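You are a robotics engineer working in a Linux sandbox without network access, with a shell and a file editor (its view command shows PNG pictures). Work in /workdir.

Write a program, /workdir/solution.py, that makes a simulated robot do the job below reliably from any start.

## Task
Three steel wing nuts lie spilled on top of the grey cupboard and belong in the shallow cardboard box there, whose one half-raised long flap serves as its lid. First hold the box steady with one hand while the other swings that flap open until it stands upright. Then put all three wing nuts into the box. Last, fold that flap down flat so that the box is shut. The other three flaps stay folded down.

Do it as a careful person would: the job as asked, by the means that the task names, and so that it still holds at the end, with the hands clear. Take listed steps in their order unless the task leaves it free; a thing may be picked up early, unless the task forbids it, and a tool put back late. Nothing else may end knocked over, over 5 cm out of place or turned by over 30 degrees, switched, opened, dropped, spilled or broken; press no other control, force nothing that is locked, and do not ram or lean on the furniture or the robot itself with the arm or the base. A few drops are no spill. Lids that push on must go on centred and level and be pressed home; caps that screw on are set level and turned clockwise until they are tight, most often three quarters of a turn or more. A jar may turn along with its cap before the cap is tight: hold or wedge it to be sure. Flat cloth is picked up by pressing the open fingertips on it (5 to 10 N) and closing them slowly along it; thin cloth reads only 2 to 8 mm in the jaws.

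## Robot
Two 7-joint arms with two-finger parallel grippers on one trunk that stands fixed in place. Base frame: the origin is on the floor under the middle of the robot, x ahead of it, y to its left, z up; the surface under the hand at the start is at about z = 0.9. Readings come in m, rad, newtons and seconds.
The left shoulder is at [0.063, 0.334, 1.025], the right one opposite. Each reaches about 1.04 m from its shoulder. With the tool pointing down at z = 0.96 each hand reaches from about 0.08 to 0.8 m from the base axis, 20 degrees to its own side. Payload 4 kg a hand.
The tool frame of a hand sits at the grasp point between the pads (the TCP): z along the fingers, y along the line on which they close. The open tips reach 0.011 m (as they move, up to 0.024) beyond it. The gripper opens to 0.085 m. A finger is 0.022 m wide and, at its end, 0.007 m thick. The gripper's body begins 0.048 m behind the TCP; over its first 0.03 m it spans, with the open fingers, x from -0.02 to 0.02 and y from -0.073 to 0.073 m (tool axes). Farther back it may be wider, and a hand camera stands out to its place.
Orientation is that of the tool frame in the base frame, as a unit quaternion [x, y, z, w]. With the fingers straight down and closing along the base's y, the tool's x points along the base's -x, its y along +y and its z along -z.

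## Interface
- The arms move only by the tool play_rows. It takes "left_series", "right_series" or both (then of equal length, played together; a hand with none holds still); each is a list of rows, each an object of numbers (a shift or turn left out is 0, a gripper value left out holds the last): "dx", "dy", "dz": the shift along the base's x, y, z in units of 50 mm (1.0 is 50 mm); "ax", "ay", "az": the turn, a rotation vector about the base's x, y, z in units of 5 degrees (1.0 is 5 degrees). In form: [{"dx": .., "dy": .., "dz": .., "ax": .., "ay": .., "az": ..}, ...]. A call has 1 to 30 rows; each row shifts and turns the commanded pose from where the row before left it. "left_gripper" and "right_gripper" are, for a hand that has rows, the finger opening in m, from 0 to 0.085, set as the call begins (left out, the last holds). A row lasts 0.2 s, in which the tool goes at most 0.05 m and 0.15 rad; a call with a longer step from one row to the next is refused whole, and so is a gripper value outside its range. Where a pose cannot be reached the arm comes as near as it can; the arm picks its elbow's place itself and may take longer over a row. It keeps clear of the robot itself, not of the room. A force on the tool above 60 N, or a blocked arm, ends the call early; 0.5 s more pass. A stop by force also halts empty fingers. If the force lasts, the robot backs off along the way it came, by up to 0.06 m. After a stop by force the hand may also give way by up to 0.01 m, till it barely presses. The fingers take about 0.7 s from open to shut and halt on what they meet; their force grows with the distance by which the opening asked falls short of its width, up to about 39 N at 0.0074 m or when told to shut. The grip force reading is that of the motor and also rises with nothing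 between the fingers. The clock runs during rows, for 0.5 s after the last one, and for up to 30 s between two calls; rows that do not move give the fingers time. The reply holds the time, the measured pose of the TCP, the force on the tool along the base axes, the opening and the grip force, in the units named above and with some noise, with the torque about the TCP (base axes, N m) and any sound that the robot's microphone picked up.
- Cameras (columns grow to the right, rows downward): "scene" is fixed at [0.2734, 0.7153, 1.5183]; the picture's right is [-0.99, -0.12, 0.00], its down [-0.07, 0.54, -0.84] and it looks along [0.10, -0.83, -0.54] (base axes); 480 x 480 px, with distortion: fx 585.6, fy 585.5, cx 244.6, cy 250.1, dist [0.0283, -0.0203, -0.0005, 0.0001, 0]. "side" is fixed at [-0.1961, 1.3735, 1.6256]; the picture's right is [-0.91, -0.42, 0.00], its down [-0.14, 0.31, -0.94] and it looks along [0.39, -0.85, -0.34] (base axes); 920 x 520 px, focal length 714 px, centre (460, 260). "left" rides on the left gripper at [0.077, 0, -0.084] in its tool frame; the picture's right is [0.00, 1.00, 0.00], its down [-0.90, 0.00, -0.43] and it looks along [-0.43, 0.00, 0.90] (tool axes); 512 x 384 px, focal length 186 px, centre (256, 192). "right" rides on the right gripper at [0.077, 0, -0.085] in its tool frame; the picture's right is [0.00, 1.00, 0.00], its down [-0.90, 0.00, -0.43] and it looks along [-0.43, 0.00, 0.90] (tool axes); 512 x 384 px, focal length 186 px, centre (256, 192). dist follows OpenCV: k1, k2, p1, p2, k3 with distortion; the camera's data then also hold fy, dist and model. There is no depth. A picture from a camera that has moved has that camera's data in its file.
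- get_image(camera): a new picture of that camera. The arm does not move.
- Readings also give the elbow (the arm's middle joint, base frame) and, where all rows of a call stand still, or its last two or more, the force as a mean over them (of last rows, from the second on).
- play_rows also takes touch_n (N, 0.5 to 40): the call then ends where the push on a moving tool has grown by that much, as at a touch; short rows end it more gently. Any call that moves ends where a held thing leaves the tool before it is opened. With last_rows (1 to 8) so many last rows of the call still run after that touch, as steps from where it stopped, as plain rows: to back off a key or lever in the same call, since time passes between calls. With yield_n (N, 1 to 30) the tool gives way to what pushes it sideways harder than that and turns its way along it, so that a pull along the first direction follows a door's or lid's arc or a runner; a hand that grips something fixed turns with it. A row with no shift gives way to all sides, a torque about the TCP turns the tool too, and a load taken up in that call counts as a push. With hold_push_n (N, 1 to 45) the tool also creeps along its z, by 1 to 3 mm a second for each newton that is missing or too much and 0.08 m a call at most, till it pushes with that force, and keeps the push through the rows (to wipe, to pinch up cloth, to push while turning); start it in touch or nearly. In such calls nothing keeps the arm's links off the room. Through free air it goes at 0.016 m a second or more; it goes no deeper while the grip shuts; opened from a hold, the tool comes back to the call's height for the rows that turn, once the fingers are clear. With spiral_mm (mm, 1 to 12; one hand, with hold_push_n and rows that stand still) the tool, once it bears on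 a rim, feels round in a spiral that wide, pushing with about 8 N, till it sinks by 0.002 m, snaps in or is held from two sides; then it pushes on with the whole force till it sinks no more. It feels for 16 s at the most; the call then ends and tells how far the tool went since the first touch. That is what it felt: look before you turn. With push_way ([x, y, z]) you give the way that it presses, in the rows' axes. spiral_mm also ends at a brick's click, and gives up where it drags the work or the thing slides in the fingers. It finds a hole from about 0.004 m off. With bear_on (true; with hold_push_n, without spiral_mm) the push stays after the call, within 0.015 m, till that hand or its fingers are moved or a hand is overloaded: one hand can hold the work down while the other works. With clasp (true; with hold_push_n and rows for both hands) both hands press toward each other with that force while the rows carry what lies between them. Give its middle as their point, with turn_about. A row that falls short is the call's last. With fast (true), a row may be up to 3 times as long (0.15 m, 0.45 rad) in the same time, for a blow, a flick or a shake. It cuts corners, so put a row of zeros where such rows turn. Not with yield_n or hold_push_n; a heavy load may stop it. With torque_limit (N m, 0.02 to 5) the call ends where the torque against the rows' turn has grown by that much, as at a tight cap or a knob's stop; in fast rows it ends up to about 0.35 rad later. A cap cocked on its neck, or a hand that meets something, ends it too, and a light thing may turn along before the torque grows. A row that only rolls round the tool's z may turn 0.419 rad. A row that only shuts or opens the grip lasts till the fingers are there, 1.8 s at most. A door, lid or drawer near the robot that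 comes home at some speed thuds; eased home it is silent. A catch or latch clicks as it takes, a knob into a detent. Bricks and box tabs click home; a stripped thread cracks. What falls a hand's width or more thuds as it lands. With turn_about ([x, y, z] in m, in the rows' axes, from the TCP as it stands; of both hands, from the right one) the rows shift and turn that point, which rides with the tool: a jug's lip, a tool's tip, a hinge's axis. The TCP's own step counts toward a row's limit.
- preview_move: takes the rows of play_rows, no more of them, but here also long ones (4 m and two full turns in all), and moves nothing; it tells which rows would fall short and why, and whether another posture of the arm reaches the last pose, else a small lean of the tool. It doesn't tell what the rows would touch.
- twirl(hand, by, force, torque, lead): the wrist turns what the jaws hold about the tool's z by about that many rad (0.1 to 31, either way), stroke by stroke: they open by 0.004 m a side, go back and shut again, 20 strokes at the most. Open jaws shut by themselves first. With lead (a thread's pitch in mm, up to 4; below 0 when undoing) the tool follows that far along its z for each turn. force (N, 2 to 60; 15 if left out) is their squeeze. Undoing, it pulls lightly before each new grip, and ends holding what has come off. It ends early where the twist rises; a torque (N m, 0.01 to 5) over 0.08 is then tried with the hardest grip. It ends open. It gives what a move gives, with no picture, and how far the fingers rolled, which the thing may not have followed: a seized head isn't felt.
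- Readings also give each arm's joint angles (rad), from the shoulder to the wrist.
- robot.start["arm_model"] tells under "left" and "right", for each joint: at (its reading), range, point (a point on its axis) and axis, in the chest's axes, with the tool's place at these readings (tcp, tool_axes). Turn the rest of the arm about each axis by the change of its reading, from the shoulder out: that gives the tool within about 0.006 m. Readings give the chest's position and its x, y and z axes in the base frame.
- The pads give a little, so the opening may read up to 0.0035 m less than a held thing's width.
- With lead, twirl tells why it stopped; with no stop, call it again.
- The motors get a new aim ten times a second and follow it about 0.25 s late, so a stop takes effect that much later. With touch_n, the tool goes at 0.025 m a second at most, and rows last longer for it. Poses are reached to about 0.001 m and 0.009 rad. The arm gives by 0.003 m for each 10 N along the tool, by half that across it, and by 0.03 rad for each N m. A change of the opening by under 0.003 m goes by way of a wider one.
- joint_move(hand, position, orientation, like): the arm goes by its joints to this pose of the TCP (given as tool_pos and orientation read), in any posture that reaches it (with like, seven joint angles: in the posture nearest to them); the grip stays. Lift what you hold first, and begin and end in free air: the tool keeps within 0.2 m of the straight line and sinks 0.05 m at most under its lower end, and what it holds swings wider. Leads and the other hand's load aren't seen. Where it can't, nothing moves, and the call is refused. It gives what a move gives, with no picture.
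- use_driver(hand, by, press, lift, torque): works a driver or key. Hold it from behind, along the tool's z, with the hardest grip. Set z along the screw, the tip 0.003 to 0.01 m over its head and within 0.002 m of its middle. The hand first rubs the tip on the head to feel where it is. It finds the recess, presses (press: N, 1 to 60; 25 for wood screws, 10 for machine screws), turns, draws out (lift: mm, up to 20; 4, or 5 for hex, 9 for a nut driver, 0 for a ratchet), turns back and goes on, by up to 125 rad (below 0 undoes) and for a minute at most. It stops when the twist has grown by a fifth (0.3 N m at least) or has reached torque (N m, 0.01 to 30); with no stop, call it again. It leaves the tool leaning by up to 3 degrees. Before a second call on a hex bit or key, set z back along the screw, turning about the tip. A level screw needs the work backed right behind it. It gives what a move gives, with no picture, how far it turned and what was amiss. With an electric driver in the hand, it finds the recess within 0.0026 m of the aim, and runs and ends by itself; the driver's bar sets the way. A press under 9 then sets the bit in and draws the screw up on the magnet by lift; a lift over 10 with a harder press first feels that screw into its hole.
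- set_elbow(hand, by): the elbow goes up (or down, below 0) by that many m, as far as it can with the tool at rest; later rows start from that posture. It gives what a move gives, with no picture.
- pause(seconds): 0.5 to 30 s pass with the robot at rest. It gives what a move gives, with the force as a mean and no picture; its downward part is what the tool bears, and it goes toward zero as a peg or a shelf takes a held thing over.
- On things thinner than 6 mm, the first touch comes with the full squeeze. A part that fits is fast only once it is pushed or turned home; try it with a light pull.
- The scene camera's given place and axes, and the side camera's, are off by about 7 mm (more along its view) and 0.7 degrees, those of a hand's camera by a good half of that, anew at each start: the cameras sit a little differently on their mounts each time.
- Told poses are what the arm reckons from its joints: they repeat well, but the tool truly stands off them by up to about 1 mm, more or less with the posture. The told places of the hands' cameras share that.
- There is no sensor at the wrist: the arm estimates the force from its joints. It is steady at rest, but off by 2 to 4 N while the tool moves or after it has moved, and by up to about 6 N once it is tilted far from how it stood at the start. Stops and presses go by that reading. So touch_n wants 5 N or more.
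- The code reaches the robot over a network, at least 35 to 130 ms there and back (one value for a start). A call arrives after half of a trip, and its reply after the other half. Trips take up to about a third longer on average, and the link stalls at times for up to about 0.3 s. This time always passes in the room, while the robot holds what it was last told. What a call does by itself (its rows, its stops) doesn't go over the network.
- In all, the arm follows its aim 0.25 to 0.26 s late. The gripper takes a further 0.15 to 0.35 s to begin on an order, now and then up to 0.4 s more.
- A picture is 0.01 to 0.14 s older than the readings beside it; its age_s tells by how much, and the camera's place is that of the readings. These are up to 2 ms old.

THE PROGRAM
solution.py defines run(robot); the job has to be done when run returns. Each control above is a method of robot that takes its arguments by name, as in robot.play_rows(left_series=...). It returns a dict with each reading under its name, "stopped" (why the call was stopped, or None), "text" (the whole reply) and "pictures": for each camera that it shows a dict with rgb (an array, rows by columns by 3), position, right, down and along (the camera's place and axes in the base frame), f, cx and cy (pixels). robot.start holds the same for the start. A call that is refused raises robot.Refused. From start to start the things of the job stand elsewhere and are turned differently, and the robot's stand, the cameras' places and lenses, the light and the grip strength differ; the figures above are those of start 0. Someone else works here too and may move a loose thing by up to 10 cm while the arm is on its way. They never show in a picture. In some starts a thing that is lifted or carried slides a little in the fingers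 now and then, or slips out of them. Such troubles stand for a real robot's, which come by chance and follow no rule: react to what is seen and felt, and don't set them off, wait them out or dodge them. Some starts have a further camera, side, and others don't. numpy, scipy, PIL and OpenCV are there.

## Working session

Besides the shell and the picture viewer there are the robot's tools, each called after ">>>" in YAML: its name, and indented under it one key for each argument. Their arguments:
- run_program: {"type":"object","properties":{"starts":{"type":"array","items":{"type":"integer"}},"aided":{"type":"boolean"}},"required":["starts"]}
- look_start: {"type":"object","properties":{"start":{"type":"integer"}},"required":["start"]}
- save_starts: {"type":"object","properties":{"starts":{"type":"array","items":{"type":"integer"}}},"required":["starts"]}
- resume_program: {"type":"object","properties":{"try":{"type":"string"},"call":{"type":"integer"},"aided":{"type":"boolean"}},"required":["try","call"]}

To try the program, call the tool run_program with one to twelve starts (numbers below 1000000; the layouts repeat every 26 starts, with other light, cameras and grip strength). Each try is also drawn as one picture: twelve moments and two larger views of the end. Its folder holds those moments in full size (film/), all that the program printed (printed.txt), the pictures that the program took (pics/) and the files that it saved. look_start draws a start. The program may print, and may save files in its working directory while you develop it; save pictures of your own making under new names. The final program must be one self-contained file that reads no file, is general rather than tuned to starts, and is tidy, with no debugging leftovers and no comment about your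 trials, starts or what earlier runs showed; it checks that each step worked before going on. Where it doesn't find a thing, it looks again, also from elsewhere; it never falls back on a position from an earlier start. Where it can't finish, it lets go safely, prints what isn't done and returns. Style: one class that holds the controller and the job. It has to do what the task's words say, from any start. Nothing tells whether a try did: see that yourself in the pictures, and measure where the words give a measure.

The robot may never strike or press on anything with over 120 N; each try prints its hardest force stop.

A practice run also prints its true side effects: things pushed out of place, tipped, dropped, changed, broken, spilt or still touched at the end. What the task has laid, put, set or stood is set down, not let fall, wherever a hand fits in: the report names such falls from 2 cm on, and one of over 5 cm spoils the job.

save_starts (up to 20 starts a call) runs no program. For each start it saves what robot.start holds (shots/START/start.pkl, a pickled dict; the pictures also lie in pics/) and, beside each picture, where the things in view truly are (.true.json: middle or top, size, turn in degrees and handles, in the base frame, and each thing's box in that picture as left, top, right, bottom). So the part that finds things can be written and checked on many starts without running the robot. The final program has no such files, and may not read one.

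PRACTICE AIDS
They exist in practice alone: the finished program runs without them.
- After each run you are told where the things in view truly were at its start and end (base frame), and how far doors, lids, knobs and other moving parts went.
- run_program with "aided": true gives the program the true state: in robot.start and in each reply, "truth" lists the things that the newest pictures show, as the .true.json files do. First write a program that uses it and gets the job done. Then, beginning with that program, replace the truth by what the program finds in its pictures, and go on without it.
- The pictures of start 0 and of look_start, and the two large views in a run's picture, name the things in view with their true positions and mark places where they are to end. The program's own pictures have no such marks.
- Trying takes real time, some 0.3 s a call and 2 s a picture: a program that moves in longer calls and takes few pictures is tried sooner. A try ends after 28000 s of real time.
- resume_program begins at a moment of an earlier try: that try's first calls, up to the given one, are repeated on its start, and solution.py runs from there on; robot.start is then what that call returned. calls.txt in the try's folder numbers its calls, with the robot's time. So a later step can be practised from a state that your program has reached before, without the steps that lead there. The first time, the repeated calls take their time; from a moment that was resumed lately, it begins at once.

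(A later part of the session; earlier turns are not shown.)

```bash
cd /workdir; wc -l dev/core.py; cat dev/build.sh; sed -n 1,330p dev/core.py
```

```text
889 dev/core.py
#!/bin/bash
# build.sh CHEAT SAVE  -> dev build ; build.sh final -> clean
cd /workdir/dev
if [ "$1" = final ]; then cp core.py ../solution.py; else cat core.py hooks.py > ../solution.py; echo "CHEAT, SAVE = $1, $2" >> ../solution.py; fi
python3 -c "import ast;ast.parse(open('/workdir/solution.py').read())"
"""Open a cardboard box, put three wing nuts into it and shut it again.

A pose is [x, y, z, lean x, lean y, yaw]: the TCP, the angle by which the fingers point
away from straight down toward the base's x and y, and the hand's turn about the vertical.
The box frame lies on the cupboard under the box's middle, with x toward the lid's hinge.
"""
import itertools
from contextlib import suppress

import cv2
import numpy as np
from scipy import ndimage
from scipy.optimize import minimize
from scipy.spatial import cKDTree
from scipy.spatial.transform import Rotation

DEG = np.pi / 180
SIDE = {"left": 1, "right": -1}
CORNERS = np.array(list(itertools.product((-1, 1), repeat=3)))

# The robot.
OPEN = 0.085
CAMERA = [0.077, 0, -0.085]     # in the tool frame
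WRIST_TO_TCP, UPPER_ARM, FOREARM = 0.31, 0.421, 0.314
PARK = np.array([0.28, 0.33, 1.20, 0, 0, 35 * DEG])
DETOUR_X = 0.39     # where a hand goes round what stands on the cupboard
POSTURE = [-0.1, -0.2, 0.0, 1.5, 0.0, 1.8, 2.6]
LOOKOUTS = [
    {"left": [0.36, 0.04, 1.20, 10 * DEG, 0, 0], "right": [0.36, -0.27, 1.20, 10 * DEG, 0, -15 * DEG]},
    {"left": [0.52, 0.13, 1.20, 15 * DEG, 0, 0], "right": [0.50, -0.20, 1.20, 15 * DEG, 0, -5 * DEG]},
    {"left": [0.50, 0.31, 1.20, 15 * DEG, 0, 20 * DEG]},
    {"left": [0.34, 0.28, 1.20, 5 * DEG, 0, 20 * DEG], "right": [0.36, -0.08, 1.20, 10 * DEG, 0, 0]},
]
LOOKOUT_SHIFTS = [(0, 0), (0.015, -0.02), (-0.02, 0.02), (0.03, 0.01), (-0.01, -0.04)]

# The things of the job.
TABLE_Z = 0.9
BOX_X, BOX_Y, BOX_TOP, BOX_FLOOR = 0.105, 0.2125, 0.079, 0.008
HINGE_X, HINGE_Z, FLAP, CARD = 0.103, 0.077, 0.096, 0.004
OPENING_X, OPENING_Y = (FLAP - HINGE_X, HINGE_X - CARD / 2), BOX_Y - FLAP - CARD / 2
UPRIGHT, SHUT = -1 * DEG, 90 * DEG
HOLD_Y, LID_Y = 0.11, -0.09     # where along the box the left hand holds it and the right moves the lid
NUTS, NUT_SPAN, NUT_HUB, NUT_MIDDLE = 3, 0.038, 0.012, 0.009
CLEAR, FAINT = 0.12, 0.045      # how well a sure nut and a doubtful one match a nut's pattern
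AREA, MAP_STEP = [(0.2, 0.9), (-0.5, 0.6)], 0.0015     # where things are looked for, and how finely

# The grasps to choose from, in degrees.
ASKEW = {0: 0, 15: 1.5, -15: 1.5, 30: 7, -30: 7, 45: 22, -45: 22, 90: 10, 78: 16, 102: 16}    # off the wings: its cost
LEANS = 0, 12, -12, 24, -24, -36, -48       # above 0 the hand's camera comes down
ROLLS = 0, 8, -8, 16, -16                   # one finger comes down


class GiveUp(Exception):
    """A step of the job cannot be done."""


class WingNutJob:
    def __init__(self, robot):
        self.robot = robot
        self.state = dict(robot.start)
        self.shoulder = {
            hand: np.add(robot.start["chest position"], robot.start["arm_model"][hand]["point"][1]) for hand in SIDE}
        self.camera_shift = {hand: np.zeros(3) for hand in SIDE}
        self.grey = {}
        self.box = None                     # x, y, yaw, lid angle from upright
        self.clutter = np.zeros((0, 3))     # points on the other things on the cupboard
        self.obstacles = self.clutter
        self.feet = self.clutter            # where those things stand
        self.top = None                     # the lowest and highest x and y of the cupboard's top
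        self.packed = []                    # where nuts lie in the box, in its frame
        self.surveys = 0
        self.mishaps = {hand: 0 for hand in SIDE}

    # ------------------------------------------------------------------ geometry

    @staticmethod
    def axes(pose):
        """The tool's axes, as columns."""
        lean = Rotation.from_rotvec([pose[4], -pose[3], 0])
        return (lean * Rotation.from_rotvec([0, 0, pose[5]])).as_matrix() * [-1, 1, -1]

    def backed_off(self, pose, distance):
        return pose - np.r_[distance * self.axes(pose)[:, 2], 0, 0, 0]

    @staticmethod
    def finger_reach(width):
        """How far the fingertips stand beyond the TCP at this opening."""
        return np.sqrt(0.0575 ** 2 - (width / 2 - 0.0055) ** 2) - 0.033

    def hand_blocks(self, width):
        """Middles and half sizes of blocks that enclose the hand, in the tool frame."""
        tip, pad = self.finger_reach(width), width / 2
        finger = [(-0.011, 0.011, pad, pad + 0.008, tip - 0.012, tip),
                  (-0.011, 0.011, pad, pad + 0.015, tip - 0.036, tip - 0.012),
                  (-0.019, 0.019, pad - 0.012, max(pad + 0.033, 0.047), -0.04, tip - 0.036),
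                  (-0.02, 0.02, 0, 0.064 + 0.11 * width, -0.095, -0.04)]
        mirrored = [(x0, x1, -y1, -y0, z0, z1) for x0, x1, y0, y1, z0, z1 in finger]
        body = [(-0.033, 0.033, -0.04, 0.04, -0.095, -0.062),
                (-0.045, 0.045, -0.045, 0.045, -0.36, -0.09),
                (-0.06, -0.03, -0.02, 0.02, -0.13, -0.08),
                (0.058, 0.092, -0.022, 0.022, -0.118, -0.076),
                (0.035, 0.102, -0.022, 0.022, -0.125, -0.09),
                (0.03, 0.092, -0.047, 0.047, -0.165, -0.13)]
        limits = np.reshape(finger + mirrored + body, (-1, 3, 2))
        return limits.mean(2), np.diff(limits)[..., 0] / 2

    def tips_at(self, point, turn, width):
        """The pose with this lean and yaw that has the pads round the point and their lowest corner at its height."""
        axes = self.axes(np.r_[0, 0, 0, turn])
        reach = self.finger_reach(width)
        tcp = point - axes[:, 2] * (reach - 0.006)
        tcp[2] = point[2] - axes[2, 2] * reach + abs(axes[2, 0]) * 0.011 + abs(axes[2, 1]) * (width / 2 + 0.007)
        return np.r_[tcp, turn]

    def from_box(self, points, box=None):
        x, y, yaw = (self.box if box is None else box)[:3]
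        cos, sin = np.cos(yaw), np.sin(yaw)
        return np.asarray(points) @ [[cos, sin, 0], [-sin, cos, 0], [0, 0, 1]] + [x, y, TABLE_Z]

    def to_box(self, points):
        x, y, yaw = self.box[:3]
        cos, sin = np.cos(yaw), np.sin(yaw)
        return (np.asarray(points) - [x, y, TABLE_Z]) @ [[cos, -sin, 0], [sin, cos, 0], [0, 0, 1]]

    def box_turn(self, lean_x, lean_y, yaw):
        """A lean and yaw given in the box frame, in the base frame."""
        cos, sin = np.cos(self.box[2]), np.sin(self.box[2])
        return np.array([cos * lean_x - sin * lean_y, sin * lean_x + cos * lean_y, yaw + self.box[2]])

    @staticmethod
    def on_lid(angle, out, y, off):
        """The point so far out from the hinge and so far off the lid's outer side, in the box frame."""
        return [HINGE_X - out * np.sin(angle) + off * np.cos(angle), y, HINGE_Z + out * np.cos(angle) + off * np.sin(angle)]

    def box_surface(self):
        """Points on the box's walls, its folded flaps and its lid."""
        xs, ys = np.linspace(-BOX_X, BOX_X, 29), np.linspace(-BOX_Y, BOX_Y, 57)
        heights = np.linspace(0.012, BOX_TOP - CARD, 7)
        points = [(x, y, z) for x in xs[[0, -1]] for y in ys for z in heights]
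        points += [(x, y, z) for x in xs for y in ys[[0, -1]] for z in heights]
        points += [(x, y, BOX_TOP) for x in np.linspace(-BOX_X, FLAP - HINGE_X, 13) for y in ys]
        points += [(x, side * y, BOX_TOP - CARD) for x in xs[13:] for side in (-1, 1)
                   for y in np.linspace(BOX_Y - FLAP - CARD / 2, BOX_Y, 13)]
        points += [self.on_lid(self.box[3], out, y, -CARD / 2) for out in np.linspace(0, FLAP, 13) for y in ys]
        return self.from_box(points)

    @staticmethod
    def between(start, goal, step, turn):
        """Evenly spaced poses after the start, up to the goal."""
        change = goal - start
        angle = np.linalg.norm(change[3:5]) + abs(change[5])
        count = int(np.ceil(max(np.linalg.norm(change[:3]) / step, angle / turn, 1)))
        return [start + change * k / count for k in range(1, count + 1)]

    def clearance(self, path, width, points=None):
        """The least distance between the hand and the obstacles along a path of poses."""
        points = self.obstacles if points is None else points
        middles, halves = self.hand_blocks(width)
        poses = [path[0]] + [p for a, b in zip(path, path[1:]) for p in self.between(a, b, 0.02, 0.2)]
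        least = 0.05
        for pose in poses:
            local = (points - pose[:3]) @ self.axes(pose)
            local = local[(np.abs(local[:, 0] - 0.02) < 0.11) & (np.abs(local[:, 1]) < 0.105) & (local[:, 2] < 0.06)]
            if len(local):
                outside = np.maximum(np.abs(local[:, None] - middles) - halves, 0)
                least = min(least, np.sqrt((outside ** 2).sum(2).min()))
            if least == 0:
                break
        return least

    def comfortable(self, hand, pose):
        """Whether the arm reaches the pose with the elbow up and the wrist short of its stops."""
        pointing = self.axes(pose)[:, 2]
        wrist = pose[:3] - WRIST_TO_TCP * pointing - self.shoulder[hand]
        distance, bearing = np.linalg.norm(wrist), np.arctan2(wrist[1], wrist[0])
        if not 0.27 < distance < 0.715:
            return False
        bend = np.arccos((FOREARM ** 2 + distance ** 2 - UPPER_ARM ** 2) / (2 * FOREARM * distance))
        slope = np.arcsin(wrist[2] / distance) - bend
        forearm = [np.cos(slope) * np.cos(bearing), np.cos(slope) * np.sin(bearing), np.sin(slope)]
        return np.dot(forearm, pointing) > np.cos(1.98) and 0.2 < SIDE[hand] * (pose[5] - bearing) < 5.5

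    # ------------------------------------------------------------------ motion

    def pose(self, hand):
        axes = Rotation.from_quat(self.state[f"{hand}_orientation"]).as_matrix()
        lean = axes[:2, 2] / np.sinc(np.arccos(np.clip(-axes[2, 2], -1, 1)) / np.pi)
        level = Rotation.from_rotvec([-lean[1], lean[0], 0]).apply(axes[:, 1])
        yaw = SIDE[hand] * np.arctan2(-level[0], level[1])
        return np.r_[self.state[f"{hand}_tool_pos"], lean, SIDE[hand] * ((yaw + np.pi / 2) % (2 * np.pi) - np.pi / 2)]

    def width(self, hand):
        return self.state[f"{hand}_gripper_width"]

    def at(self, hand, pose):
        return (np.abs(self.pose(hand) - pose) < [0.005] * 3 + [0.06] * 3).all()

    def steps(self, hand, path, step):
        """The poses, one for each row, that lead from the hand's own along a path."""
        poses = [self.pose(hand)]
        for goal in path:
            poses += self.between(poses[-1], np.asarray(goal, float), step, 0.13)
        return poses

    def row(self, start, goal):
        spin = Rotation.from_matrix(self.axes(goal) @ self.axes(start).T).as_rotvec()
        values = np.r_[(goal[:3] - start[:3]) / 0.05, spin / (5 * DEG)].round(5)
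        return dict(zip(("dx", "dy", "dz", "ax", "ay", "az"), values.tolist()))

    def play(self, series, opening=None, **options):
        """Take hands through their poses, and no farther once one falls behind. Returns whether all arrived."""
        count = max(len(poses) for poses in series.values())
        series = {hand: poses + poses[-1:] * (count - len(poses)) for hand, poses in series.items()}
        if opening is not None:
            options.update({f"{hand}_gripper": float(np.clip(opening, 0, OPEN)) for hand in series})
        for first in range(0, count - 1, 30):
            chunk = {hand: poses[first:first + 31] for hand, poses in series.items()}
            rows = {f"{hand}_series": list(map(self.row, poses, poses[1:])) for hand, poses in chunk.items()}
            self.state.update(self.robot.play_rows(**rows, **options))
            if self.state["stopped"] or not all(self.at(hand, poses[-1]) for hand, poses in chunk.items()):
                return False
        return True

    def move(self, hand, path, opening=None, step=0.035, **options):
        return self.play({hand: self.steps(hand, path, step)}, opening, **options)

    def grip(self, hand, opening, **options):
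        self.play({hand: [self.pose(hand)] * 6}, opening, **options)

    def route(self, hand, start, goal, width):
        """The lowest clear path between two poses, else the roomiest: straight, or up, across and down."""
        margin = np.clip(min(self.clearance([pose], width) for pose in (start, goal)) - 0.002, 0, 0.012)
        direct, roundabout = [[goal]], []
        for height in TABLE_Z + np.array([0.13, 0.17, 0.22, 0.27, 0.31]):
            rise = [[p + [0, 0, lift, 0, 0, 0], self.backed_off(p, lift / -self.axes(p)[2, 2])]
                    for p, lift in ((p, max(height - p[2], 0)) for p in (start, goal))]
            for up, down in itertools.product(*rise):
                direct.append([up, down, goal])
                front = np.r_[DETOUR_X, (up[1] + down[1]) / 2, height]
                roundabout.append([up, np.r_[front, up[3:]], np.r_[front, down[3:]], down, goal])

        def awkward(path):
            return not all(self.comfortable(hand, p) for p in path[:-1] if not np.allclose(p, start))

        options = []
        for path in sorted(direct + roundabout, key=awkward):
            room = self.clearance([start] + path, width)
            if room > margin:
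                return path
            height = path[0][2] - TABLE_Z if len(path) > 1 else 0
            options.append((room + 0.002 * height - 0.0002 * awkward(path) - 0.00002 * len(path), path))
        return max(options, key=lambda option: option[0])[1]

    def travel(self, goals, opening=None):
        """Take one hand or both to these poses, clear of the box and the other things. Returns whether they arrived."""
        paths = {hand: self.route(hand, self.pose(hand), np.asarray(goal, float), max(self.width(hand), opening or 0))
                 for hand, goal in goals.items()}
        return self.play({hand: self.steps(hand, path, 0.04) for hand, path in paths.items()}, opening)

    def park(self, *hands):
        """Take hands out of the way, and their arms back into the posture that leaves the wrist most room."""
        goals = {hand: PARK * [1, SIDE[hand], 1, 1, 1, SIDE[hand]] for hand in hands}
        away = {hand: goal for hand, goal in goals.items() if np.abs(self.pose(hand) - goal).max() > 0.02}
        if away and not self.travel(away):
            self.travel({hand: np.r_[goal[:3], self.pose(hand)[3:]] for hand, goal in away.items()})
        for hand, goal in goals.items():
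            twisted = np.abs(np.subtract(self.state[f"{hand}_joint angles"], POSTURE)).max() > 0.45
            if twisted and np.linalg.norm(self.pose(hand)[:3] - goal[:3]) < 0.1:
                orientation = Rotation.from_matrix(self.axes(goal)).as_quat()
                with suppress(self.robot.Refused):
                    self.state.update(self.robot.joint_move(
                        hand=hand, position=goal[:3].tolist(), orientation=orientation.tolist(), like=POSTURE))

    # ------------------------------------------------------------------ pictures

    @staticmethod
    def project(view, points):
        """Pixel coordinates of points, with (0, 0) at the first pixel's middle; far outside for points behind."""
        local = (np.asarray(points) - view["position"]) @ np.array([view["right"], view["down"], view["along"]]).T
        pixels = view["f"] * local[..., :2] / np.maximum(local[..., 2:], 0.005) + [view["cx"] - 0.5, view["cy"] - 0.5]
        return pixels.astype(np.float32)

    def sample(self, view, image, points):
        """The image's values at an array of points; 0 outside the picture."""
        pixels = self.project(view, points).reshape(len(points), -1, 2)
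        return cv2.remap(image, pixels, None, cv2.INTER_LINEAR).reshape(points.shape[:-1] + image.shape[2:])

    def outline(self, view, solids):
        """The picture's cover, from 0 to 1, by convex solids given by their corners."""
        mask = np.zeros(view["rgb"].shape[:2], np.uint8)
        for corners in solids:
            pixels = np.clip(self.project(view, corners), -2000, 2000)
            cv2.fillConvexPoly(mask, cv2.convexHull((pixels * 16).astype(np.int32)), 255, cv2.LINE_AA, 4)
        return mask * np.float32(1 / 255)

    def box_solids(self, box):
        body = CORNERS * [BOX_X, BOX_Y, HINGE_Z / 2] + [0, 0, HINGE_Z / 2]
        lid = [self.on_lid(box[3], FLAP * (1 + a) / 2, (BOX_Y - CARD / 2) * b, CARD / 2 * c) for a, b, c in CORNERS]
        return [self.from_box(body, box), self.from_box(lid, box)]

    @staticmethod
    def colours(rgb, blur):
        """Log brightness, yellowness and redness of each pixel."""
        logs = np.log(cv2.GaussianBlur(rgb.astype(np.float32), (0, 0), blur) + 2)
        return logs @ np.float32([[1 / 3, 0.5, 1], [1 / 3, 0.5, -1], [1 / 3, -1, 0]])

    def calibrate(self, hand):
        """Take the cupboard's grey from the first picture, and the camera's place from the open pads in it."""
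        view, pose, pad = self.robot.start["pictures"][hand], self.pose(hand), self.width(hand) / 2
        axes = self.axes(pose)
        top = np.stack(np.meshgrid(np.arange(0.35, 0.65, 0.01), np.arange(-0.25, 0.3, 0.01), TABLE_Z), -1)[:, :, 0]
        seen = self.sample(view, self.colours(view["rgb"], 1), top).reshape(-1, 3)
        seen = seen[(seen[:, 1] < 0.3) & (seen[:, 0] > np.percentile(seen[:, 0], 90) - 0.7)]
        self.grey[hand] = np.median(seen, 0)

        edges = []      # points on the pads' edges, each with the way toward its brighter side
        for side in (-1, 1):
            edges += [([0.0097, side * (pad + 0.002), z], [0, side, 0]) for z in np.linspace(-0.025, 0.008, 12)]
            edges += [([0.0097, side * (pad + y), -0.027], [0, 0, 1]) for y in np.linspace(0.003, 0.006, 5)]
            edges += [([x, side * (pad + 0.0003), 0.01], [0, -side, 1]) for x in np.linspace(-0.008, 0.009, 5)]
            edges += [([0.0097, side * (pad + y), 0.01], [0, 0, 1.5]) for y in np.linspace(0.0008, 0.0015, 3)]
        points, across = np.transpose(edges, (1, 0, 2))
        pairs = np.vstack([points + 0.0008 * across, points - 0.0008 * across])
        blue = np.log(cv2.GaussianBlur(view["rgb"][..., 2].astype(np.float32), (0, 0), 0.7) + 4)
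        shift = np.zeros(3)
        for spacing, count in ((0.0012, 13), (0.0002, 6)):
            shifts = shift + spacing * np.array(list(itertools.product(range(-count, count + 1), repeat=3)))
            values = self.sample(view, blue, pose[:3] + (pairs - shifts[:, None]) @ axes.T)
            contrast = np.tanh(values[:, :len(edges)] - values[:, len(edges):]).mean(1)
            shift = shifts[contrast.argmax()]
```

```bash
cd /workdir; sed -n 330,640p dev/core.py
```

```text
            shift = shifts[contrast.argmax()]
        if contrast.max() > 0.4:
            self.camera_shift[hand] = shift

    def look(self, hand):
        """A new picture from a hand, with its colours relative to the cupboard and the part no hand covers."""
        view = dict(self.robot.get_image(camera=hand)["pictures"][hand], hand=hand)
        view["position"] = view["position"] + self.axes(self.pose(hand)) @ self.camera_shift[hand]
        solids = []
        for name in SIDE:
            pose = self.pose(name)
            for middle, half in zip(*self.hand_blocks(self.width(name))):
                corners = pose[:3] + (middle + CORNERS * half) @ self.axes(pose).T
                ahead = (corners - view["position"]) @ view["along"] > 0.015
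                if ahead.sum() >= 4 and (name != hand or middle[0] < 0.01):
                    solids.append(corners[ahead])
        view["free"] = 1 - cv2.dilate(self.outline(view, solids), np.ones((7, 7)))
        view["colours"] = self.colours(view["rgb"], 0.8) - self.grey[hand]
        return view

    # ------------------------------------------------------------------ finding things

    @staticmethod
    def cardboard(view):
        """Per pixel: 1 for cardboard, -1 for what lies behind it, 0 for what may stand in front."""
        yellow, red = view["colours"][..., 1], view["colours"][..., 2]
        vote = np.clip((yellow - 0.46) / 0.12, -1, 1)
        vote[(vote > 0) & (red < 0.15 * yellow)] = -1
        vote = cv2.dilate(vote, cv2.getStructuringElement(cv2.MORPH_CROSS, (3, 3)))
        vote[(red > 0.45 * yellow + 0.1) | (yellow > 1.3)] = 0
        return vote * view["free"]

    def fit_box(self, views, guess):
        """The box whose outline fits the cardboard in the views best, and the share of its outline that matches."""
        votes = [self.cardboard(view) for view in views]
        scale = np.array([0.01, 0.01, 0.05, 0.15])

        def covered(box, weights):
            return sum(np.vdot(self.outline(view, self.box_solids(box)), weight) for view, weight in zip(views, weights))

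        def refine(box, size):
            simplex = box / scale + size * np.vstack([np.zeros(4), np.eye(4)])
            options = {"initial_simplex": simplex, "xatol": 0.02, "fatol": 2, "maxfev": 300}
            return minimize(lambda b: -covered(b * scale, votes), simplex[0], method="Nelder-Mead", options=options).x * scale

        if guess is None:
            plane = self.grid(0.01) + [0, 0, BOX_TOP]
            brown = sum(self.sample(view, vote, plane) for view, vote in zip(views, votes)) > 0.5
            if not brown.any():
                return None, 0
            guess = np.r_[np.median(plane[brown], 0)[:2], 0, 45 * DEG]
        box = refine(guess, 2)
        box = refine(max((np.r_[box[:3], lid] for lid in np.arange(-20, 91, 5) * DEG), key=lambda b: covered(b, votes)), 0.4)
        return box, covered(box, votes) / max(covered(box, np.abs(votes)), 3000)

    def find_box(self, views):
        """Note where the views show the box and its lid. Returns whether they do."""
        box, match = self.fit_box(views, self.box)
        if match < 0.9:
            box, match = self.fit_box(views, None)
        if match > 0.8:
            self.note_box(box)
        return match > 0.8

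    def note_box(self, box):
        self.box = box
        self.obstacles = np.vstack([self.box_surface(), self.clutter])

    @staticmethod
    def bare(view):
        """Per pixel: 1 where the cupboard's top shows with nothing before it, not even the tint of clear plastic."""
        bright, yellow, red = np.moveaxis(cv2.GaussianBlur(view["colours"], (0, 0), 1.5), -1, 0)
        grey = (bright > -0.6) & (np.abs(yellow) < 0.08) & (red > -0.04) & (red < 0.08) & (view["free"] > 0.99)
        yellow = yellow - 0.5 * np.maximum(red, 0)      # less the glow of coloured things on the top
        v, u = np.indices(grey.shape) / grey.shape[1]
        terms, plain = np.dstack([u ** 0, u, v, u * u, u * v, v * v]), grey
        for limit in (0.02, 0.012, 0.008, 0.008):
            tint = yellow - terms @ np.linalg.lstsq(terms[plain][::7], yellow[plain][::7], rcond=None)[0]
            plain = grey & (tint < limit) & (tint > -0.03)
        plastic = (tint > 0.015) & ndimage.binary_erosion(grey, iterations=3)
        return np.float32(grey & (tint < 0.03) & ~ndimage.binary_dilation(plastic, np.ones((7, 7))))

    def on_top(self, points, margin):
        """Whether points lie over the cupboard's top, that far from its edges."""
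        return ((points[..., :2] > self.top[0] + margin) & (points[..., :2] < self.top[1] - margin)).all(-1)

    def find_clutter(self, views):
        """Find the edges of the cupboard's top and the room that the other things and the wall behind take up."""
        cells = self.grid(0.01)[:, :, None] + np.arange(0.005, 0.24, 0.01)[:, None] * [0, 0, 1]
        clear = sum(self.sample(view, self.bare(view), cells) > 0.5 for view in views)
        patches, _ = ndimage.label(clear[..., 0] >= 2)
        if not patches.any():
            raise GiveUp("the cupboard was not found")
        top = cells[patches == np.bincount(patches[patches > 0]).argmax(), 0, :2]
        self.top = top.min(0) - 0.005, top.max(0) + 0.005
        hiding = tinting = 0     # in how many views a cell lies before the top, and before a part that shines through
        for view in views:
            ray = cells - view["position"]
            behind = view["position"] + ray * (TABLE_Z - view["position"][2]) / ray[..., 2:]
            in_sight = view["free"] * (1 - self.outline(view, self.box_solids(self.box)))
            before_top = self.on_top(behind, 0) & (self.sample(view, in_sight, cells) > 0.99)
            hiding += before_top
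            tinting += before_top & (np.abs(self.sample(view, view["colours"], cells)[..., 1]) < 0.25)
        beside_box = (np.abs(self.to_box(cells)[..., :2]) > [BOX_X + 0.01, BOX_Y + 0.01]).any(-1)
        taken = (clear == 0) & beside_box & self.on_top(cells, 0.015)
        feet = ndimage.binary_opening(taken[..., :4].all(-1) & (hiding[..., 0] > 0), np.ones((3, 3)))
        gap = ndimage.distance_transform_edt(~feet)[..., None]
        taken &= (gap <= 1) | (gap <= 6) & (tinting >= 3)
        taken = ndimage.binary_propagation(taken & (gap == 0) & (cells[..., 2] < TABLE_Z + 0.04), np.ones((3, 3, 3)), taken)
        wall = cells[0, ::2, ::2].reshape(-1, 3) * [0, 1, 1] + [self.top[1][0] + 0.01, 0, 0]
        self.clutter = np.vstack([cells[taken & ~ndimage.binary_erosion(taken)], wall])
        self.feet = cells[feet, 0]
        self.note_box(self.box)

    @staticmethod
    def grid(step):
        """Points that far apart on the plane of the cupboard's top."""
        x, y = np.meshgrid(np.arange(*AREA[0], step), np.arange(*AREA[1], step), indexing="ij")
        return np.dstack([x, y, np.full_like(x, TABLE_Z)])

    def support(self, points):
        """The height of the surface that a nut at these places would lie on: cupboard, flap or box floor."""
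        x, y, _ = np.moveaxis(self.to_box(points), -1, 0)
        opening = (x > OPENING_X[0]) & (x < OPENING_X[1]) & (np.abs(y) < OPENING_Y)
        top = np.where(opening, BOX_FLOOR, np.where(x > OPENING_X[0], BOX_TOP - CARD, BOX_TOP))
        return TABLE_Z + top * ((np.abs(x) < BOX_X) & (np.abs(y) < BOX_Y))

    def steel(self, view, points):
        """How much each point stands out from its surface as steel does; NaN where the view does not show it."""
        size = int(view["f"] * 0.034 / (view["position"][2] - TABLE_Z)) | 1
        ground = cv2.medianBlur(np.uint8(np.clip(view["colours"] * 60 + 128.5, 0, 255)), size) / np.float32(60) - 128 / 60
        bright, yellow, red = np.moveaxis(ground, -1, 0)
        change = view["colours"] - ground
        grey = (np.abs(yellow) < 0.2) & (np.abs(red) < 0.1) & (bright > -0.65)
        brown = (yellow > 0.3) & (red > 0.15 * yellow) & (red < 0.45 * yellow + 0.1)
        on_cupboard = np.where(grey, np.abs(change[..., 0]) * (np.abs(change[..., 1]) < 0.25), np.nan)
        on_box = np.where(brown, np.maximum(-change[..., 1], 0) * 0.6 / np.maximum(yellow, 0.5), np.nan)
        raised = points[..., 2] > TABLE_Z + NUT_MIDDLE + 0.001
        contrast = np.minimum(np.where(raised, self.sample(view, on_box, points), self.sample(view, on_cupboard, points)), 0.5)
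        ray = view["position"] - points
        ray /= ray[..., 2:]
        seen = (self.sample(view, view["free"], points) > 0.99) & (np.linalg.norm(ray[..., :2], axis=-1) < 1.3)
        seen &= raised | self.on_top(points - ray * NUT_MIDDLE, 0.003)
        for share in (0.3, 0.6, 1):
            passing = points + ray * share * np.maximum(TABLE_Z + BOX_TOP - CARD - 0.001 - points[..., 2:], 0)
            seen &= passing[..., 2] > self.support(passing)
        return np.where(seen, contrast, np.nan)

    @staticmethod
    def nut_pattern(yaw):
        """A filter that answers to a hub with two wings in this direction, and not to lines or rough patches."""
        x, y = np.mgrid[-26:27, -26:27] * MAP_STEP
        along, across = np.abs(x * np.cos(yaw) + y * np.sin(yaw)), np.abs(y * np.cos(yaw) - x * np.sin(yaw))
        nut = np.exp(-(along / 0.019) ** 4 - (across / 0.004) ** 2) + np.exp(-(np.hypot(x, y) / 0.007) ** 4)
        beyond = (along > 0.028) & (along < 0.039) & (across < 0.005)
        beside = (along < 0.025) & (across > 0.014) & (across < 0.022)
        return np.float32(nut / nut.sum() - 0.5 * beyond / beyond.sum() - 0.7 * beside / beside.sum())

    def find_nuts(self, views, least):
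        """The nuts in the views, the clearest first, each as [x, y, z under it, wing direction, match]."""
        points = self.grid(MAP_STEP)
        points[..., 2] = self.support(points) + NUT_MIDDLE
        contrasts = np.array([self.steel(view, points) for view in views])
        count = np.isfinite(contrasts).sum(0)
        seen = count >= min(len(views), 2)
        contrast = np.where(seen, np.nansum(contrasts, 0) / np.maximum(count, 1), 0).astype(np.float32)
        yaws = np.arange(-90, 90, 7.5) * DEG
        answers = np.array([cv2.filter2D(contrast, -1, self.nut_pattern(yaw)) for yaw in yaws])
        score = answers.max(0) * (cv2.blur(np.float32(seen), (13, 13)) > 0.8)
        score *= np.minimum(count / min(len(views), 3), 1) ** 2
        score *= cKDTree(self.feet[:, :2]).query(points[..., :2], distance_upper_bound=0.015)[0] > 1
        nuts = []
        while len(nuts) < 8 and score.max() > least:
            peak = np.unravel_index(score.argmax(), score.shape)
            nuts.append(np.r_[points[peak] - [0, 0, NUT_MIDDLE], yaws[answers[(slice(None), *peak)].argmax()], score.max()])
            score = score * (np.linalg.norm(points[..., :2] - nuts[-1][:2], axis=-1) > 0.028)
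        return nuts

    def pin_down(self, view, nut):
        """A nut's exact place in a close view: by its hole and wing edges if it stands, by its V shape if it lies."""
        steps, angles = np.linspace(-0.016, 0.016, 41), np.arange(0, 360, 6) * DEG
        middles = nut[:3] + np.array(list(itertools.product(steps, steps, [0])))
        along = np.c_[np.cos(angles), np.sin(angles), 0 * angles]
        across, up = np.roll(along, -15, 0), np.array([0, 0, 1])
        bright = view["colours"][..., 0]
        box_edge = cv2.morphologyEx(self.outline(view, self.box_solids(self.box)), cv2.MORPH_GRADIENT, np.ones((13, 13)))
        change = view["colours"] - cv2.GaussianBlur(view["colours"], (0, 0), 3)
        detail = np.maximum(-change[..., 1], 0) if nut[2] > TABLE_Z else np.minimum(np.abs(change[..., 0]), 0.25)
        detail = cv2.GaussianBlur(detail, (0, 0), 1) * view["free"] * (1 - 0.8 * box_edge)

        ring = NUT_MIDDLE * up + np.multiply.outer([0.0012, 0.0046], along[::5])
        hole, rim = (self.sample(view, bright, middles[:, None] + circle) for circle in ring)
        hub = middles[(np.sort(rim)[:, 1:5].mean(1) - hole.mean(1)).argmax()]
        wings = np.stack([hub + r * along + z * up for r, z in np.linspace((0.009, 0.013), (0.018, 0.0195), 8)], 1)
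        left, on, right = (self.sample(view, bright, wings + off * across[:, None]) for off in (-0.0025, 0, 0.0025))
        ridge = np.minimum(np.abs(on - (left + right) / 2), 0.4).mean(1)
        turn = np.sqrt(ridge).reshape(2, -1).sum(0).argmax()
        standing = self.sample(view, detail, np.hstack([wings[turn::30], [hub + ring[1, ::3]] * 2])).mean()

        vee = [u * along + (0.9 * abs(u) - 0.008) * across + 0.005 * up for u in np.linspace(-0.017, 0.017, 12)]
        lying = np.mean([self.sample(view, detail, middles[:, None] + point) for point in vee], 0)
        if standing > 0.72 * lying.max():
            return np.r_[hub, angles[turn], nut[4]]
        middle, turn = np.unravel_index(lying.argmax(), lying.shape)
        return np.r_[middles[middle], angles[turn] % np.pi, nut[4]]

    def inside(self, nut):
        return TABLE_Z < nut[2] < TABLE_Z + BOX_TOP / 2

    def survey(self):
        """Look over the cupboard from several places, new ones each time. Returns the views."""
        for _ in range(3):
            self.park(*SIDE)
            shift = np.r_[LOOKOUT_SHIFTS[self.surveys % len(LOOKOUT_SHIFTS)], 0, 0, 0, 0]
            self.surveys += 1
            views = []
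            for goals in LOOKOUTS:
                self.travel({hand: goal + shift for hand, goal in goals.items()}, OPEN)
                views += [self.look(hand) for hand in goals]
            if self.find_box(views):
                self.find_clutter(views)
                return views
        raise GiveUp("the box was not found")

    def look_at_box(self, hand):
        """Look at the box from in front and from above, as the lid hardly shows edge-on. Returns whether it was seen."""
        side, views = SIDE[hand], []
        poses = [np.r_[self.from_box([x, 0.06 * side, z]), self.box_turn(lean * DEG, 0, 10 * DEG * side)]
                 for x, z, lean in ((-0.16, 0.29, 25), (0.04, 0.23, 12))]
        for pose in sorted(poses, key=lambda pose: np.linalg.norm(pose[:3] - self.pose(hand)[:3])):
            self.travel({hand: pose})
            views.append(self.look(hand))
        return self.find_box(views)

    def box_unmoved(self, hand):
        """Whether a new picture shows the box where it was last seen; if it stands elsewhere, that is noted."""
        box, match = self.fit_box([self.look(hand)], self.box)
        moved = (np.abs(box - self.box)[:3] > [0.007, 0.014, 2 * DEG]).any()
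        if moved and match > 0.9:
            self.note_box(np.r_[box[:3], self.box[3]])
        return match > 0.8 and not moved

    def look_into_box(self, hand):
        """Note where nuts lie on the box's floor."""
        side = SIDE[hand]
        poses = [np.r_[self.from_box([0.05, 0.01 * side, 0.15]), self.box_turn(*np.array([12, -lean * side, 12 * side]) * DEG)]
                 for lean in (0, 12, 24)]
        self.travel({hand: next((pose for pose in poses if self.comfortable(hand, pose)), poses[-1])})
        nuts = self.find_nuts([self.look(hand)], CLEAR)
        self.packed = [self.to_box(nut[:3])[:2] for nut in nuts if self.inside(nut)]

    # ------------------------------------------------------------------ the lid

    def lid_pose(self, angle, out, off, turn, tip):
        """The pose with this turn that has a point of the tool so far out on the lid and so far off it."""
        turn = self.box_turn(*turn)
        return np.r_[self.from_box(self.on_lid(angle, out, LID_Y, off)) - self.axes(np.r_[0, 0, 0, turn]) @ tip, turn]

    def hold_box(self):
        """Grip the box's near upper edge with the left hand and bear down on it. Returns whether it holds."""
        lean, width = 40 * DEG, 0.04
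        tips = self.from_box([width / 2 * np.cos(lean) - BOX_X - 0.004, HOLD_Y, BOX_TOP - width / 2 * np.sin(lean)])
        hold = self.backed_off(np.r_[tips, self.box_turn(lean, 0, 90 * DEG)], self.finger_reach(width))
        self.travel({"right": LOOKOUTS[0]["right"]})
        if not (self.travel({"left": hold + [-0.01, 0, 0.04, 0, 0, 0]}, width) and self.box_unmoved("right")):
            return False
        self.move("left", [hold + [0, 0, 0.01, 0, 0, 0]], step=0.01)
        self.move("left", [hold - [0, 0, 0.012, 0, 0, 0]], step=0.0015, touch_n=6)
        if self.state["stopped"] and self.pose("left")[2] < hold[2] + 0.008:
            self.grip("left", width - 0.009, hold_push_n=12, push_way=[0, 0, -1], bear_on=True)
            if self.holds_box():
                return True
        self.let_go_of_box()
        return False

    def holds_box(self):
        return self.state["left_wrist_force"][2] > 6

    def let_go_of_box(self):
        self.move("left", [self.pose("left") + [-0.012, 0, 0.045, 0, 0, 0]], 0.045, step=0.012)

    def push_lid_up(self, goal):
        """Push the lid from below, with the far edge of the shut fingertips, up to this angle."""
        def at(angle, off):
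            return self.lid_pose(angle, FLAP - 0.019, off, [45 * DEG, 0, 0], [-0.011, 0, self.finger_reach(0)])

        start = self.box[3]
        if self.travel({"right": self.backed_off(at(start, -0.016), 0.07)}, 0) and self.holds_box():
            self.move("right", [at(start, -0.016)], step=0.015)
            self.move("right", [at(angle, -CARD / 2) for angle in np.linspace(start, goal, 12)], touch_n=15)
            self.move("right", [self.backed_off(self.pose("right"), 0.05)], step=0.02)

    def hook_lid(self):
        """Reach over the lid's edge with one fingertip, which fits in even close to a wall, and draw it halfway down."""
        def at(angle, out, off):
            return self.lid_pose(angle, out, off, [40 * DEG, 0, -90 * DEG], [0, width / 2, self.finger_reach(width)])

        start, width = self.box[3], 0.05
        if self.travel({"right": at(start, FLAP + 0.013, -0.015)}, width):
            self.move("right", [at(start, FLAP + 0.013, 0.017)], step=0.002, touch_n=6)
            lowering = self.from_box(self.on_lid(start, -0.021, 0, 0)) - self.from_box(self.on_lid(start, 0, 0, 0))
            over = self.pose("right") - [0.003 if self.state["stopped"] else 0, 0, 0, 0, 0, 0]
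            self.move("right", [over])
            self.move("right", [over + np.r_[lowering, 0, 0, 0]], step=0.003, touch_n=8)
            arc = np.linspace(start + 6 * DEG, 50 * DEG, 12)
            self.move("right", [at(a, FLAP - min(0.01 + 0.003 * k, 0.02), CARD / 2) for k, a in enumerate(arc)], touch_n=15)
            self.move("right", [self.backed_off(self.pose("right"), 0.05)], step=0.02)

    def press_lid(self, force):
        """Fold the leaning lid down, with the near edge of the shut fingertips, and press it flat."""
        def at(angle, off):
```

```bash
cd /workdir; sed -n 640,1000p dev/core.py
```

```text
        def at(angle, off):
            return self.lid_pose(angle, FLAP - 0.022, off, [30 * DEG, 0, -15 * DEG], [0.011, 0, self.finger_reach(0)])

        start = min(self.box[3], 70 * DEG)
        if self.travel({"right": at(start, 0.03)}, 0):
            self.move("right", [at(angle, CARD / 2) for angle in np.linspace(start, 78 * DEG, 12)], touch_n=15)
            self.move("right", [at(SHUT, -0.008)], step=0.0008, touch_n=force)
            self.move("right", [self.pose("right") + [0, 0, 0.05, 0, 0, 0]], step=0.015)

    def raise_lid(self):
        """Push the lid up for as long as the box is held. Returns whether it is seen to stand upright."""
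        goal = UPRIGHT
        for _ in range(3):
            self.push_lid_up(goal)
            if self.look_at_box("right") and self.box[3] < 6 * DEG:
                return True
            if not self.holds_box():
                break
            goal -= np.clip(self.box[3] - UPRIGHT, 0, 6 * DEG) * (self.box[3] < 20 * DEG)
        return False

    def open_lid(self):
        """Hold the box with the left hand while the right swings the lid upright."""
        for _ in range(5):
            self.survey()
            if self.hold_box():
                upright = self.raise_lid()
                self.let_go_of_box()
                if upright:
                    return
        raise GiveUp("the box could not be held and opened")

    def shut_lid(self):
        """Fold the lid down with the right hand until it is seen to lie flat."""
        self.park(*SIDE)
        presses = 0
        for _ in range(8):
            if not self.look_at_box("right"):
                self.survey()
                self.park(*SIDE)
            if presses and self.box[3] > 82 * DEG:
                return
            if self.box[3] < 35 * DEG:
                self.hook_lid()
            else:
                self.press_lid(min(7 + 3 * presses, 16))
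                presses += 1
        raise GiveUp("the lid does not stay shut")

    # ------------------------------------------------------------------ the nuts

    def plan_grasp(self, hand, nut, others):
        """The best clear grasp of a nut [x, y, z under it, wing direction]: its cost, pose and opening."""
        now = self.pose(hand)
        apart = np.linalg.norm(self.clutter - nut[:3] - [0, 0, NUT_MIDDLE], axis=1) > 0.025
        near = np.vstack([self.box_surface(), self.clutter[apart]])
        near = near[(np.linalg.norm(near[:, :2] - nut[:2], axis=1) < 0.35) & (near[:, 2] > nut[2] + 0.002)]
        near = np.vstack([near] + [other[:3] + [r * np.cos(other[3]), r * np.sin(other[3]), 0.012]
                                   for other in others for r in (-0.018, 0, 0.018)])
        options = []
        for askew, penalty in ASKEW.items():
            taken = max(NUT_HUB, NUT_SPAN * abs(np.sin(askew * DEG)) + 0.004)
            for half_turns, lean, roll in itertools.product(range(-2, 3), LEANS, ROLLS):
                yaw = nut[3] + askew * DEG + half_turns * np.pi
                if not -60 * DEG < SIDE[hand] * yaw < 260 * DEG:
                    continue
                tilt = DEG * np.array([lean * np.cos(yaw) - roll * np.sin(yaw), lean * np.sin(yaw) + roll * np.cos(yaw)])
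                pose = self.tips_at(nut[:3] + [0, 0, 0.0012], np.r_[tilt, yaw], NUT_SPAN if askew > 60 else NUT_HUB)
                cost = penalty + lean ** 2 / 100 + roll ** 2 / 20 + abs(yaw) / 2 + np.abs(pose - now)[3:].sum()
                options.append((cost, pose, taken + 0.022))
        best = np.inf, None, None
        for cost, pose, opening in sorted(options, key=lambda option: option[0]):
            if cost >= best[0]:
                break
            path = [pose, self.backed_off(pose, 0.11)]
            if all(self.comfortable(hand, p) for p in path):
                room = self.clearance(path, opening, near)
                cost += 1200 * max(0.012 - room, 0) + 100 * max(0.025 - room, 0)
                if room > 0.002 and cost < best[0]:
                    best = cost, pose, opening
        return best

    def plan_drop(self, hand, width):
        """The best pose for setting a nut on the box's floor, away from those there, with its cost."""
        now, options = self.pose(hand), []
        places = itertools.product((0.033, 0.045, 0.057), np.linspace(-0.06, 0.06, 11))
        turns = itertools.product((0, 10, 20), (0, 12, -12, 24, -24), (0, 12, 180))
        for (x, y), (lean_x, lean_y, yaw) in itertools.product(places, turns):
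            turn = self.box_turn(lean_x * DEG, lean_y * DEG, SIDE[hand] * yaw * DEG)
            crowding = sum(max(0.035 + width / 2 - np.hypot(x - px, y - py), 0) for px, py in self.packed)
            cost = (lean_x + abs(lean_y)) / 8 + abs(turn[2] - now[5]) + (yaw > 90) * 3
            cost += 400 * crowding + 150 * abs(x - np.mean(OPENING_X)) - 60 * abs(y)
            options.append((cost, [x, y, BOX_FLOOR], turn))
        best = np.inf, None
        near = self.obstacles[np.abs(self.to_box(self.obstacles)[:, 1]) < 0.22]
        for cost, place, turn in sorted(options, key=lambda option: option[0]):
            if cost >= best[0]:
                break
            pose = self.tips_at(self.from_box(place), turn, width)
            path = [pose, self.backed_off(pose, 0.11)]
            if all(self.comfortable(hand, p) for p in path):
                room = self.clearance(path, width + 0.012, near)
                cost += 1500 * max(0.01 - room, 0)
                if room > 0.003 and cost < best[0]:
                    best = cost, pose
        return best

    def holding(self, hand):
        return 0.0012 < self.width(hand) < NUT_SPAN + 0.005

    def viewpoint(self, hand, nut, grasp, opening):
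        """A clear pose near the grasp from which the hand's camera looks steeply down on the nut."""
        hover = self.backed_off(grasp, 0.06)
        ray = hover[:3] + self.axes(hover) @ CAMERA - nut[:3]
        if np.hypot(*ray[:2]) > 0.55 * ray[2]:
            for height, ahead in itertools.product((0.12, 0.16), (0.04, 0)):
                pose = np.r_[nut[:3] + [ahead * np.cos(grasp[5]), ahead * np.sin(grasp[5]), height], 0, 0, grasp[5]]
                if self.comfortable(hand, pose) and self.clearance([pose], opening) > 0.012:
                    return pose
        return hover

    def close_in(self, hand, nut, others):
        """Go to a nut and look again from close by. Returns the grasp and opening that fit what is seen, or None."""
        settled = False
        for looks in range(4):
            _, grasp, opening = self.plan_grasp(hand, nut, others)
            if grasp is None:
                return None
            last = settled or looks == 3
            goal = self.backed_off(grasp, 0.06) if last else self.viewpoint(hand, nut, grasp, opening)
            if not self.travel({hand: goal}, opening):
                self.mishaps[hand] += 1
                return None
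            if last:
                return grasp, opening
            view, expected = self.look(hand), nut[:2]
            seen = [n for n in self.find_nuts([view], FAINT) if not self.inside(n)]
            near = [n for n in seen if np.linalg.norm(n[:2] - expected) < (0.13 if n[4] > CLEAR else 0.02)]
            if not near:
                return None
            nut = self.pin_down(view, min(near, key=lambda n: np.linalg.norm(n[:2] - expected)))
            others = [n for n in seen if n[4] > CLEAR and np.linalg.norm(n[:2] - nut[:2]) > NUT_SPAN / 2]
            settled = np.linalg.norm(nut[:2] - expected) < 0.012

    def pick(self, hand, nut, others):
        """Grip a nut and lift it. Returns the grasp, or None if that failed."""
        plan = self.close_in(hand, nut, others)
        if plan is None:
            return None
        grasp, opening = plan
        self.move(hand, [self.backed_off(grasp, 0.035)], step=0.012)
        self.move(hand, [grasp], step=0.005, touch_n=8)
        if self.pose(hand)[2] < grasp[2] + 0.004:
            self.grip(hand, 0)
            if self.holding(hand):
                self.move(hand, [self.backed_off(grasp, 0.025)], step=0.01)
                if self.holding(hand):
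                    return grasp
            self.grip(hand, opening)
        self.move(hand, [self.backed_off(grasp, 0.06)], step=0.015)
        return None

    def set_down(self, hand, pose, leeway):
        """Lower the held nut until it stands and let go of it, unless it stands too high. Returns whether it was let go."""
        if self.holding(hand):
            self.move(hand, [pose], step=0.003, touch_n=6)
        done = self.holding(hand) and self.pose(hand)[2] < pose[2] + leeway
        if done:
            self.grip(hand, self.width(hand) + 0.014)
        self.move(hand, [self.backed_off(pose, 0.095)], step=0.02)
        return done

    def place(self, hand, grasp):
        """Carry the held nut low over the near flap and set it down in the box, or else back. Returns whether it is in."""
        for _ in range(3):
            _, drop = self.plan_drop(hand, self.width(hand))
            if drop is None:
                break
            above = self.backed_off(drop, 0.092 / -self.axes(drop)[2, 2])
            if not self.travel({hand: np.r_[self.from_box([-0.05, *self.to_box(above[:3])[1:]]), above[3:]]}):
                break
            if self.holding(hand) and self.box_unmoved(hand):
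                self.move(hand, [above, self.backed_off(drop, 0.032)], step=0.022)
                if self.set_down(hand, drop, 0.028):
                    return True
            if not self.holding(hand):
                break
        self.grip(hand, 0)
        if self.holding(hand):
            self.travel({hand: self.backed_off(grasp, 0.035)})
            self.set_down(hand, grasp, np.inf)
            self.mishaps[hand] += 1
        return False

    def choose_hand(self, nut, others):
        """The hand that gets this nut into the box most easily, or None if neither can."""
        costs = {hand: self.plan_grasp(hand, nut, others)[0] + self.plan_drop(hand, NUT_HUB)[0]
                 + 50 * max(-side * nut[1] - 0.1, 0) + 8 * self.mishaps[hand] for hand, side in SIDE.items()}
        hand = min(costs, key=costs.get)
        return hand if np.isfinite(costs[hand]) else None

    def pack_nuts(self):
        """Put the nuts into the box one by one; look anew for those that were missed, moved or lost on the way."""
        placed, fruitless, failures = 0, 0, []
        while fruitless < 8:
            found = [nut for nut in self.find_nuts(self.survey(), FAINT) if not self.inside(nut)]
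            clear = sum(nut[4] > CLEAR for nut in found)
            for nut in found:
                nut[4] *= 0.8 ** sum(np.linalg.norm(nut[:2] - spot) < 0.02 for spot in failures)
            found.sort(key=lambda nut: -nut[4])
            fewest, most = sorted((placed, len(self.packed)))
            nuts = [nut for k, nut in enumerate(found) if k < NUTS - (fewest if nut[4] > CLEAR else most)]
            if not nuts and most >= NUTS:
                return
            before = placed
            while nuts:
                nut = nuts.pop(0)
                hand = self.choose_hand(nut, nuts)
                self.park(*SIDE)
                grasp = self.pick(hand, nut, nuts) if hand else None
                if grasp is None:
                    failures.append(nut[:2])
                    continue
                placed += self.place(hand, grasp)
                self.look_into_box(hand)
                if min(placed, len(self.packed)) >= NUTS:
                    return
            fruitless += placed == before or placed > NUTS
        missing = NUTS - max(placed, len(self.packed))
        if missing > 0 and clear:
            raise GiveUp(f"{missing} of the wing nuts could not be put into the box, and its lid is open")
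        if missing > 0:
            print(f"Not sure: {missing} of the wing nuts can be seen neither in the box nor on the cupboard.")

    # ------------------------------------------------------------------ the job

    def run(self):
        try:
            for hand in SIDE:
                self.calibrate(hand)
            self.open_lid()
            self.pack_nuts()
            self.shut_lid()
        except (GiveUp, self.robot.Refused) as reason:
            print(f"Not done: {reason}.")
        self.park(*SIDE)


def run(robot):
    WingNutJob(robot).run()
```

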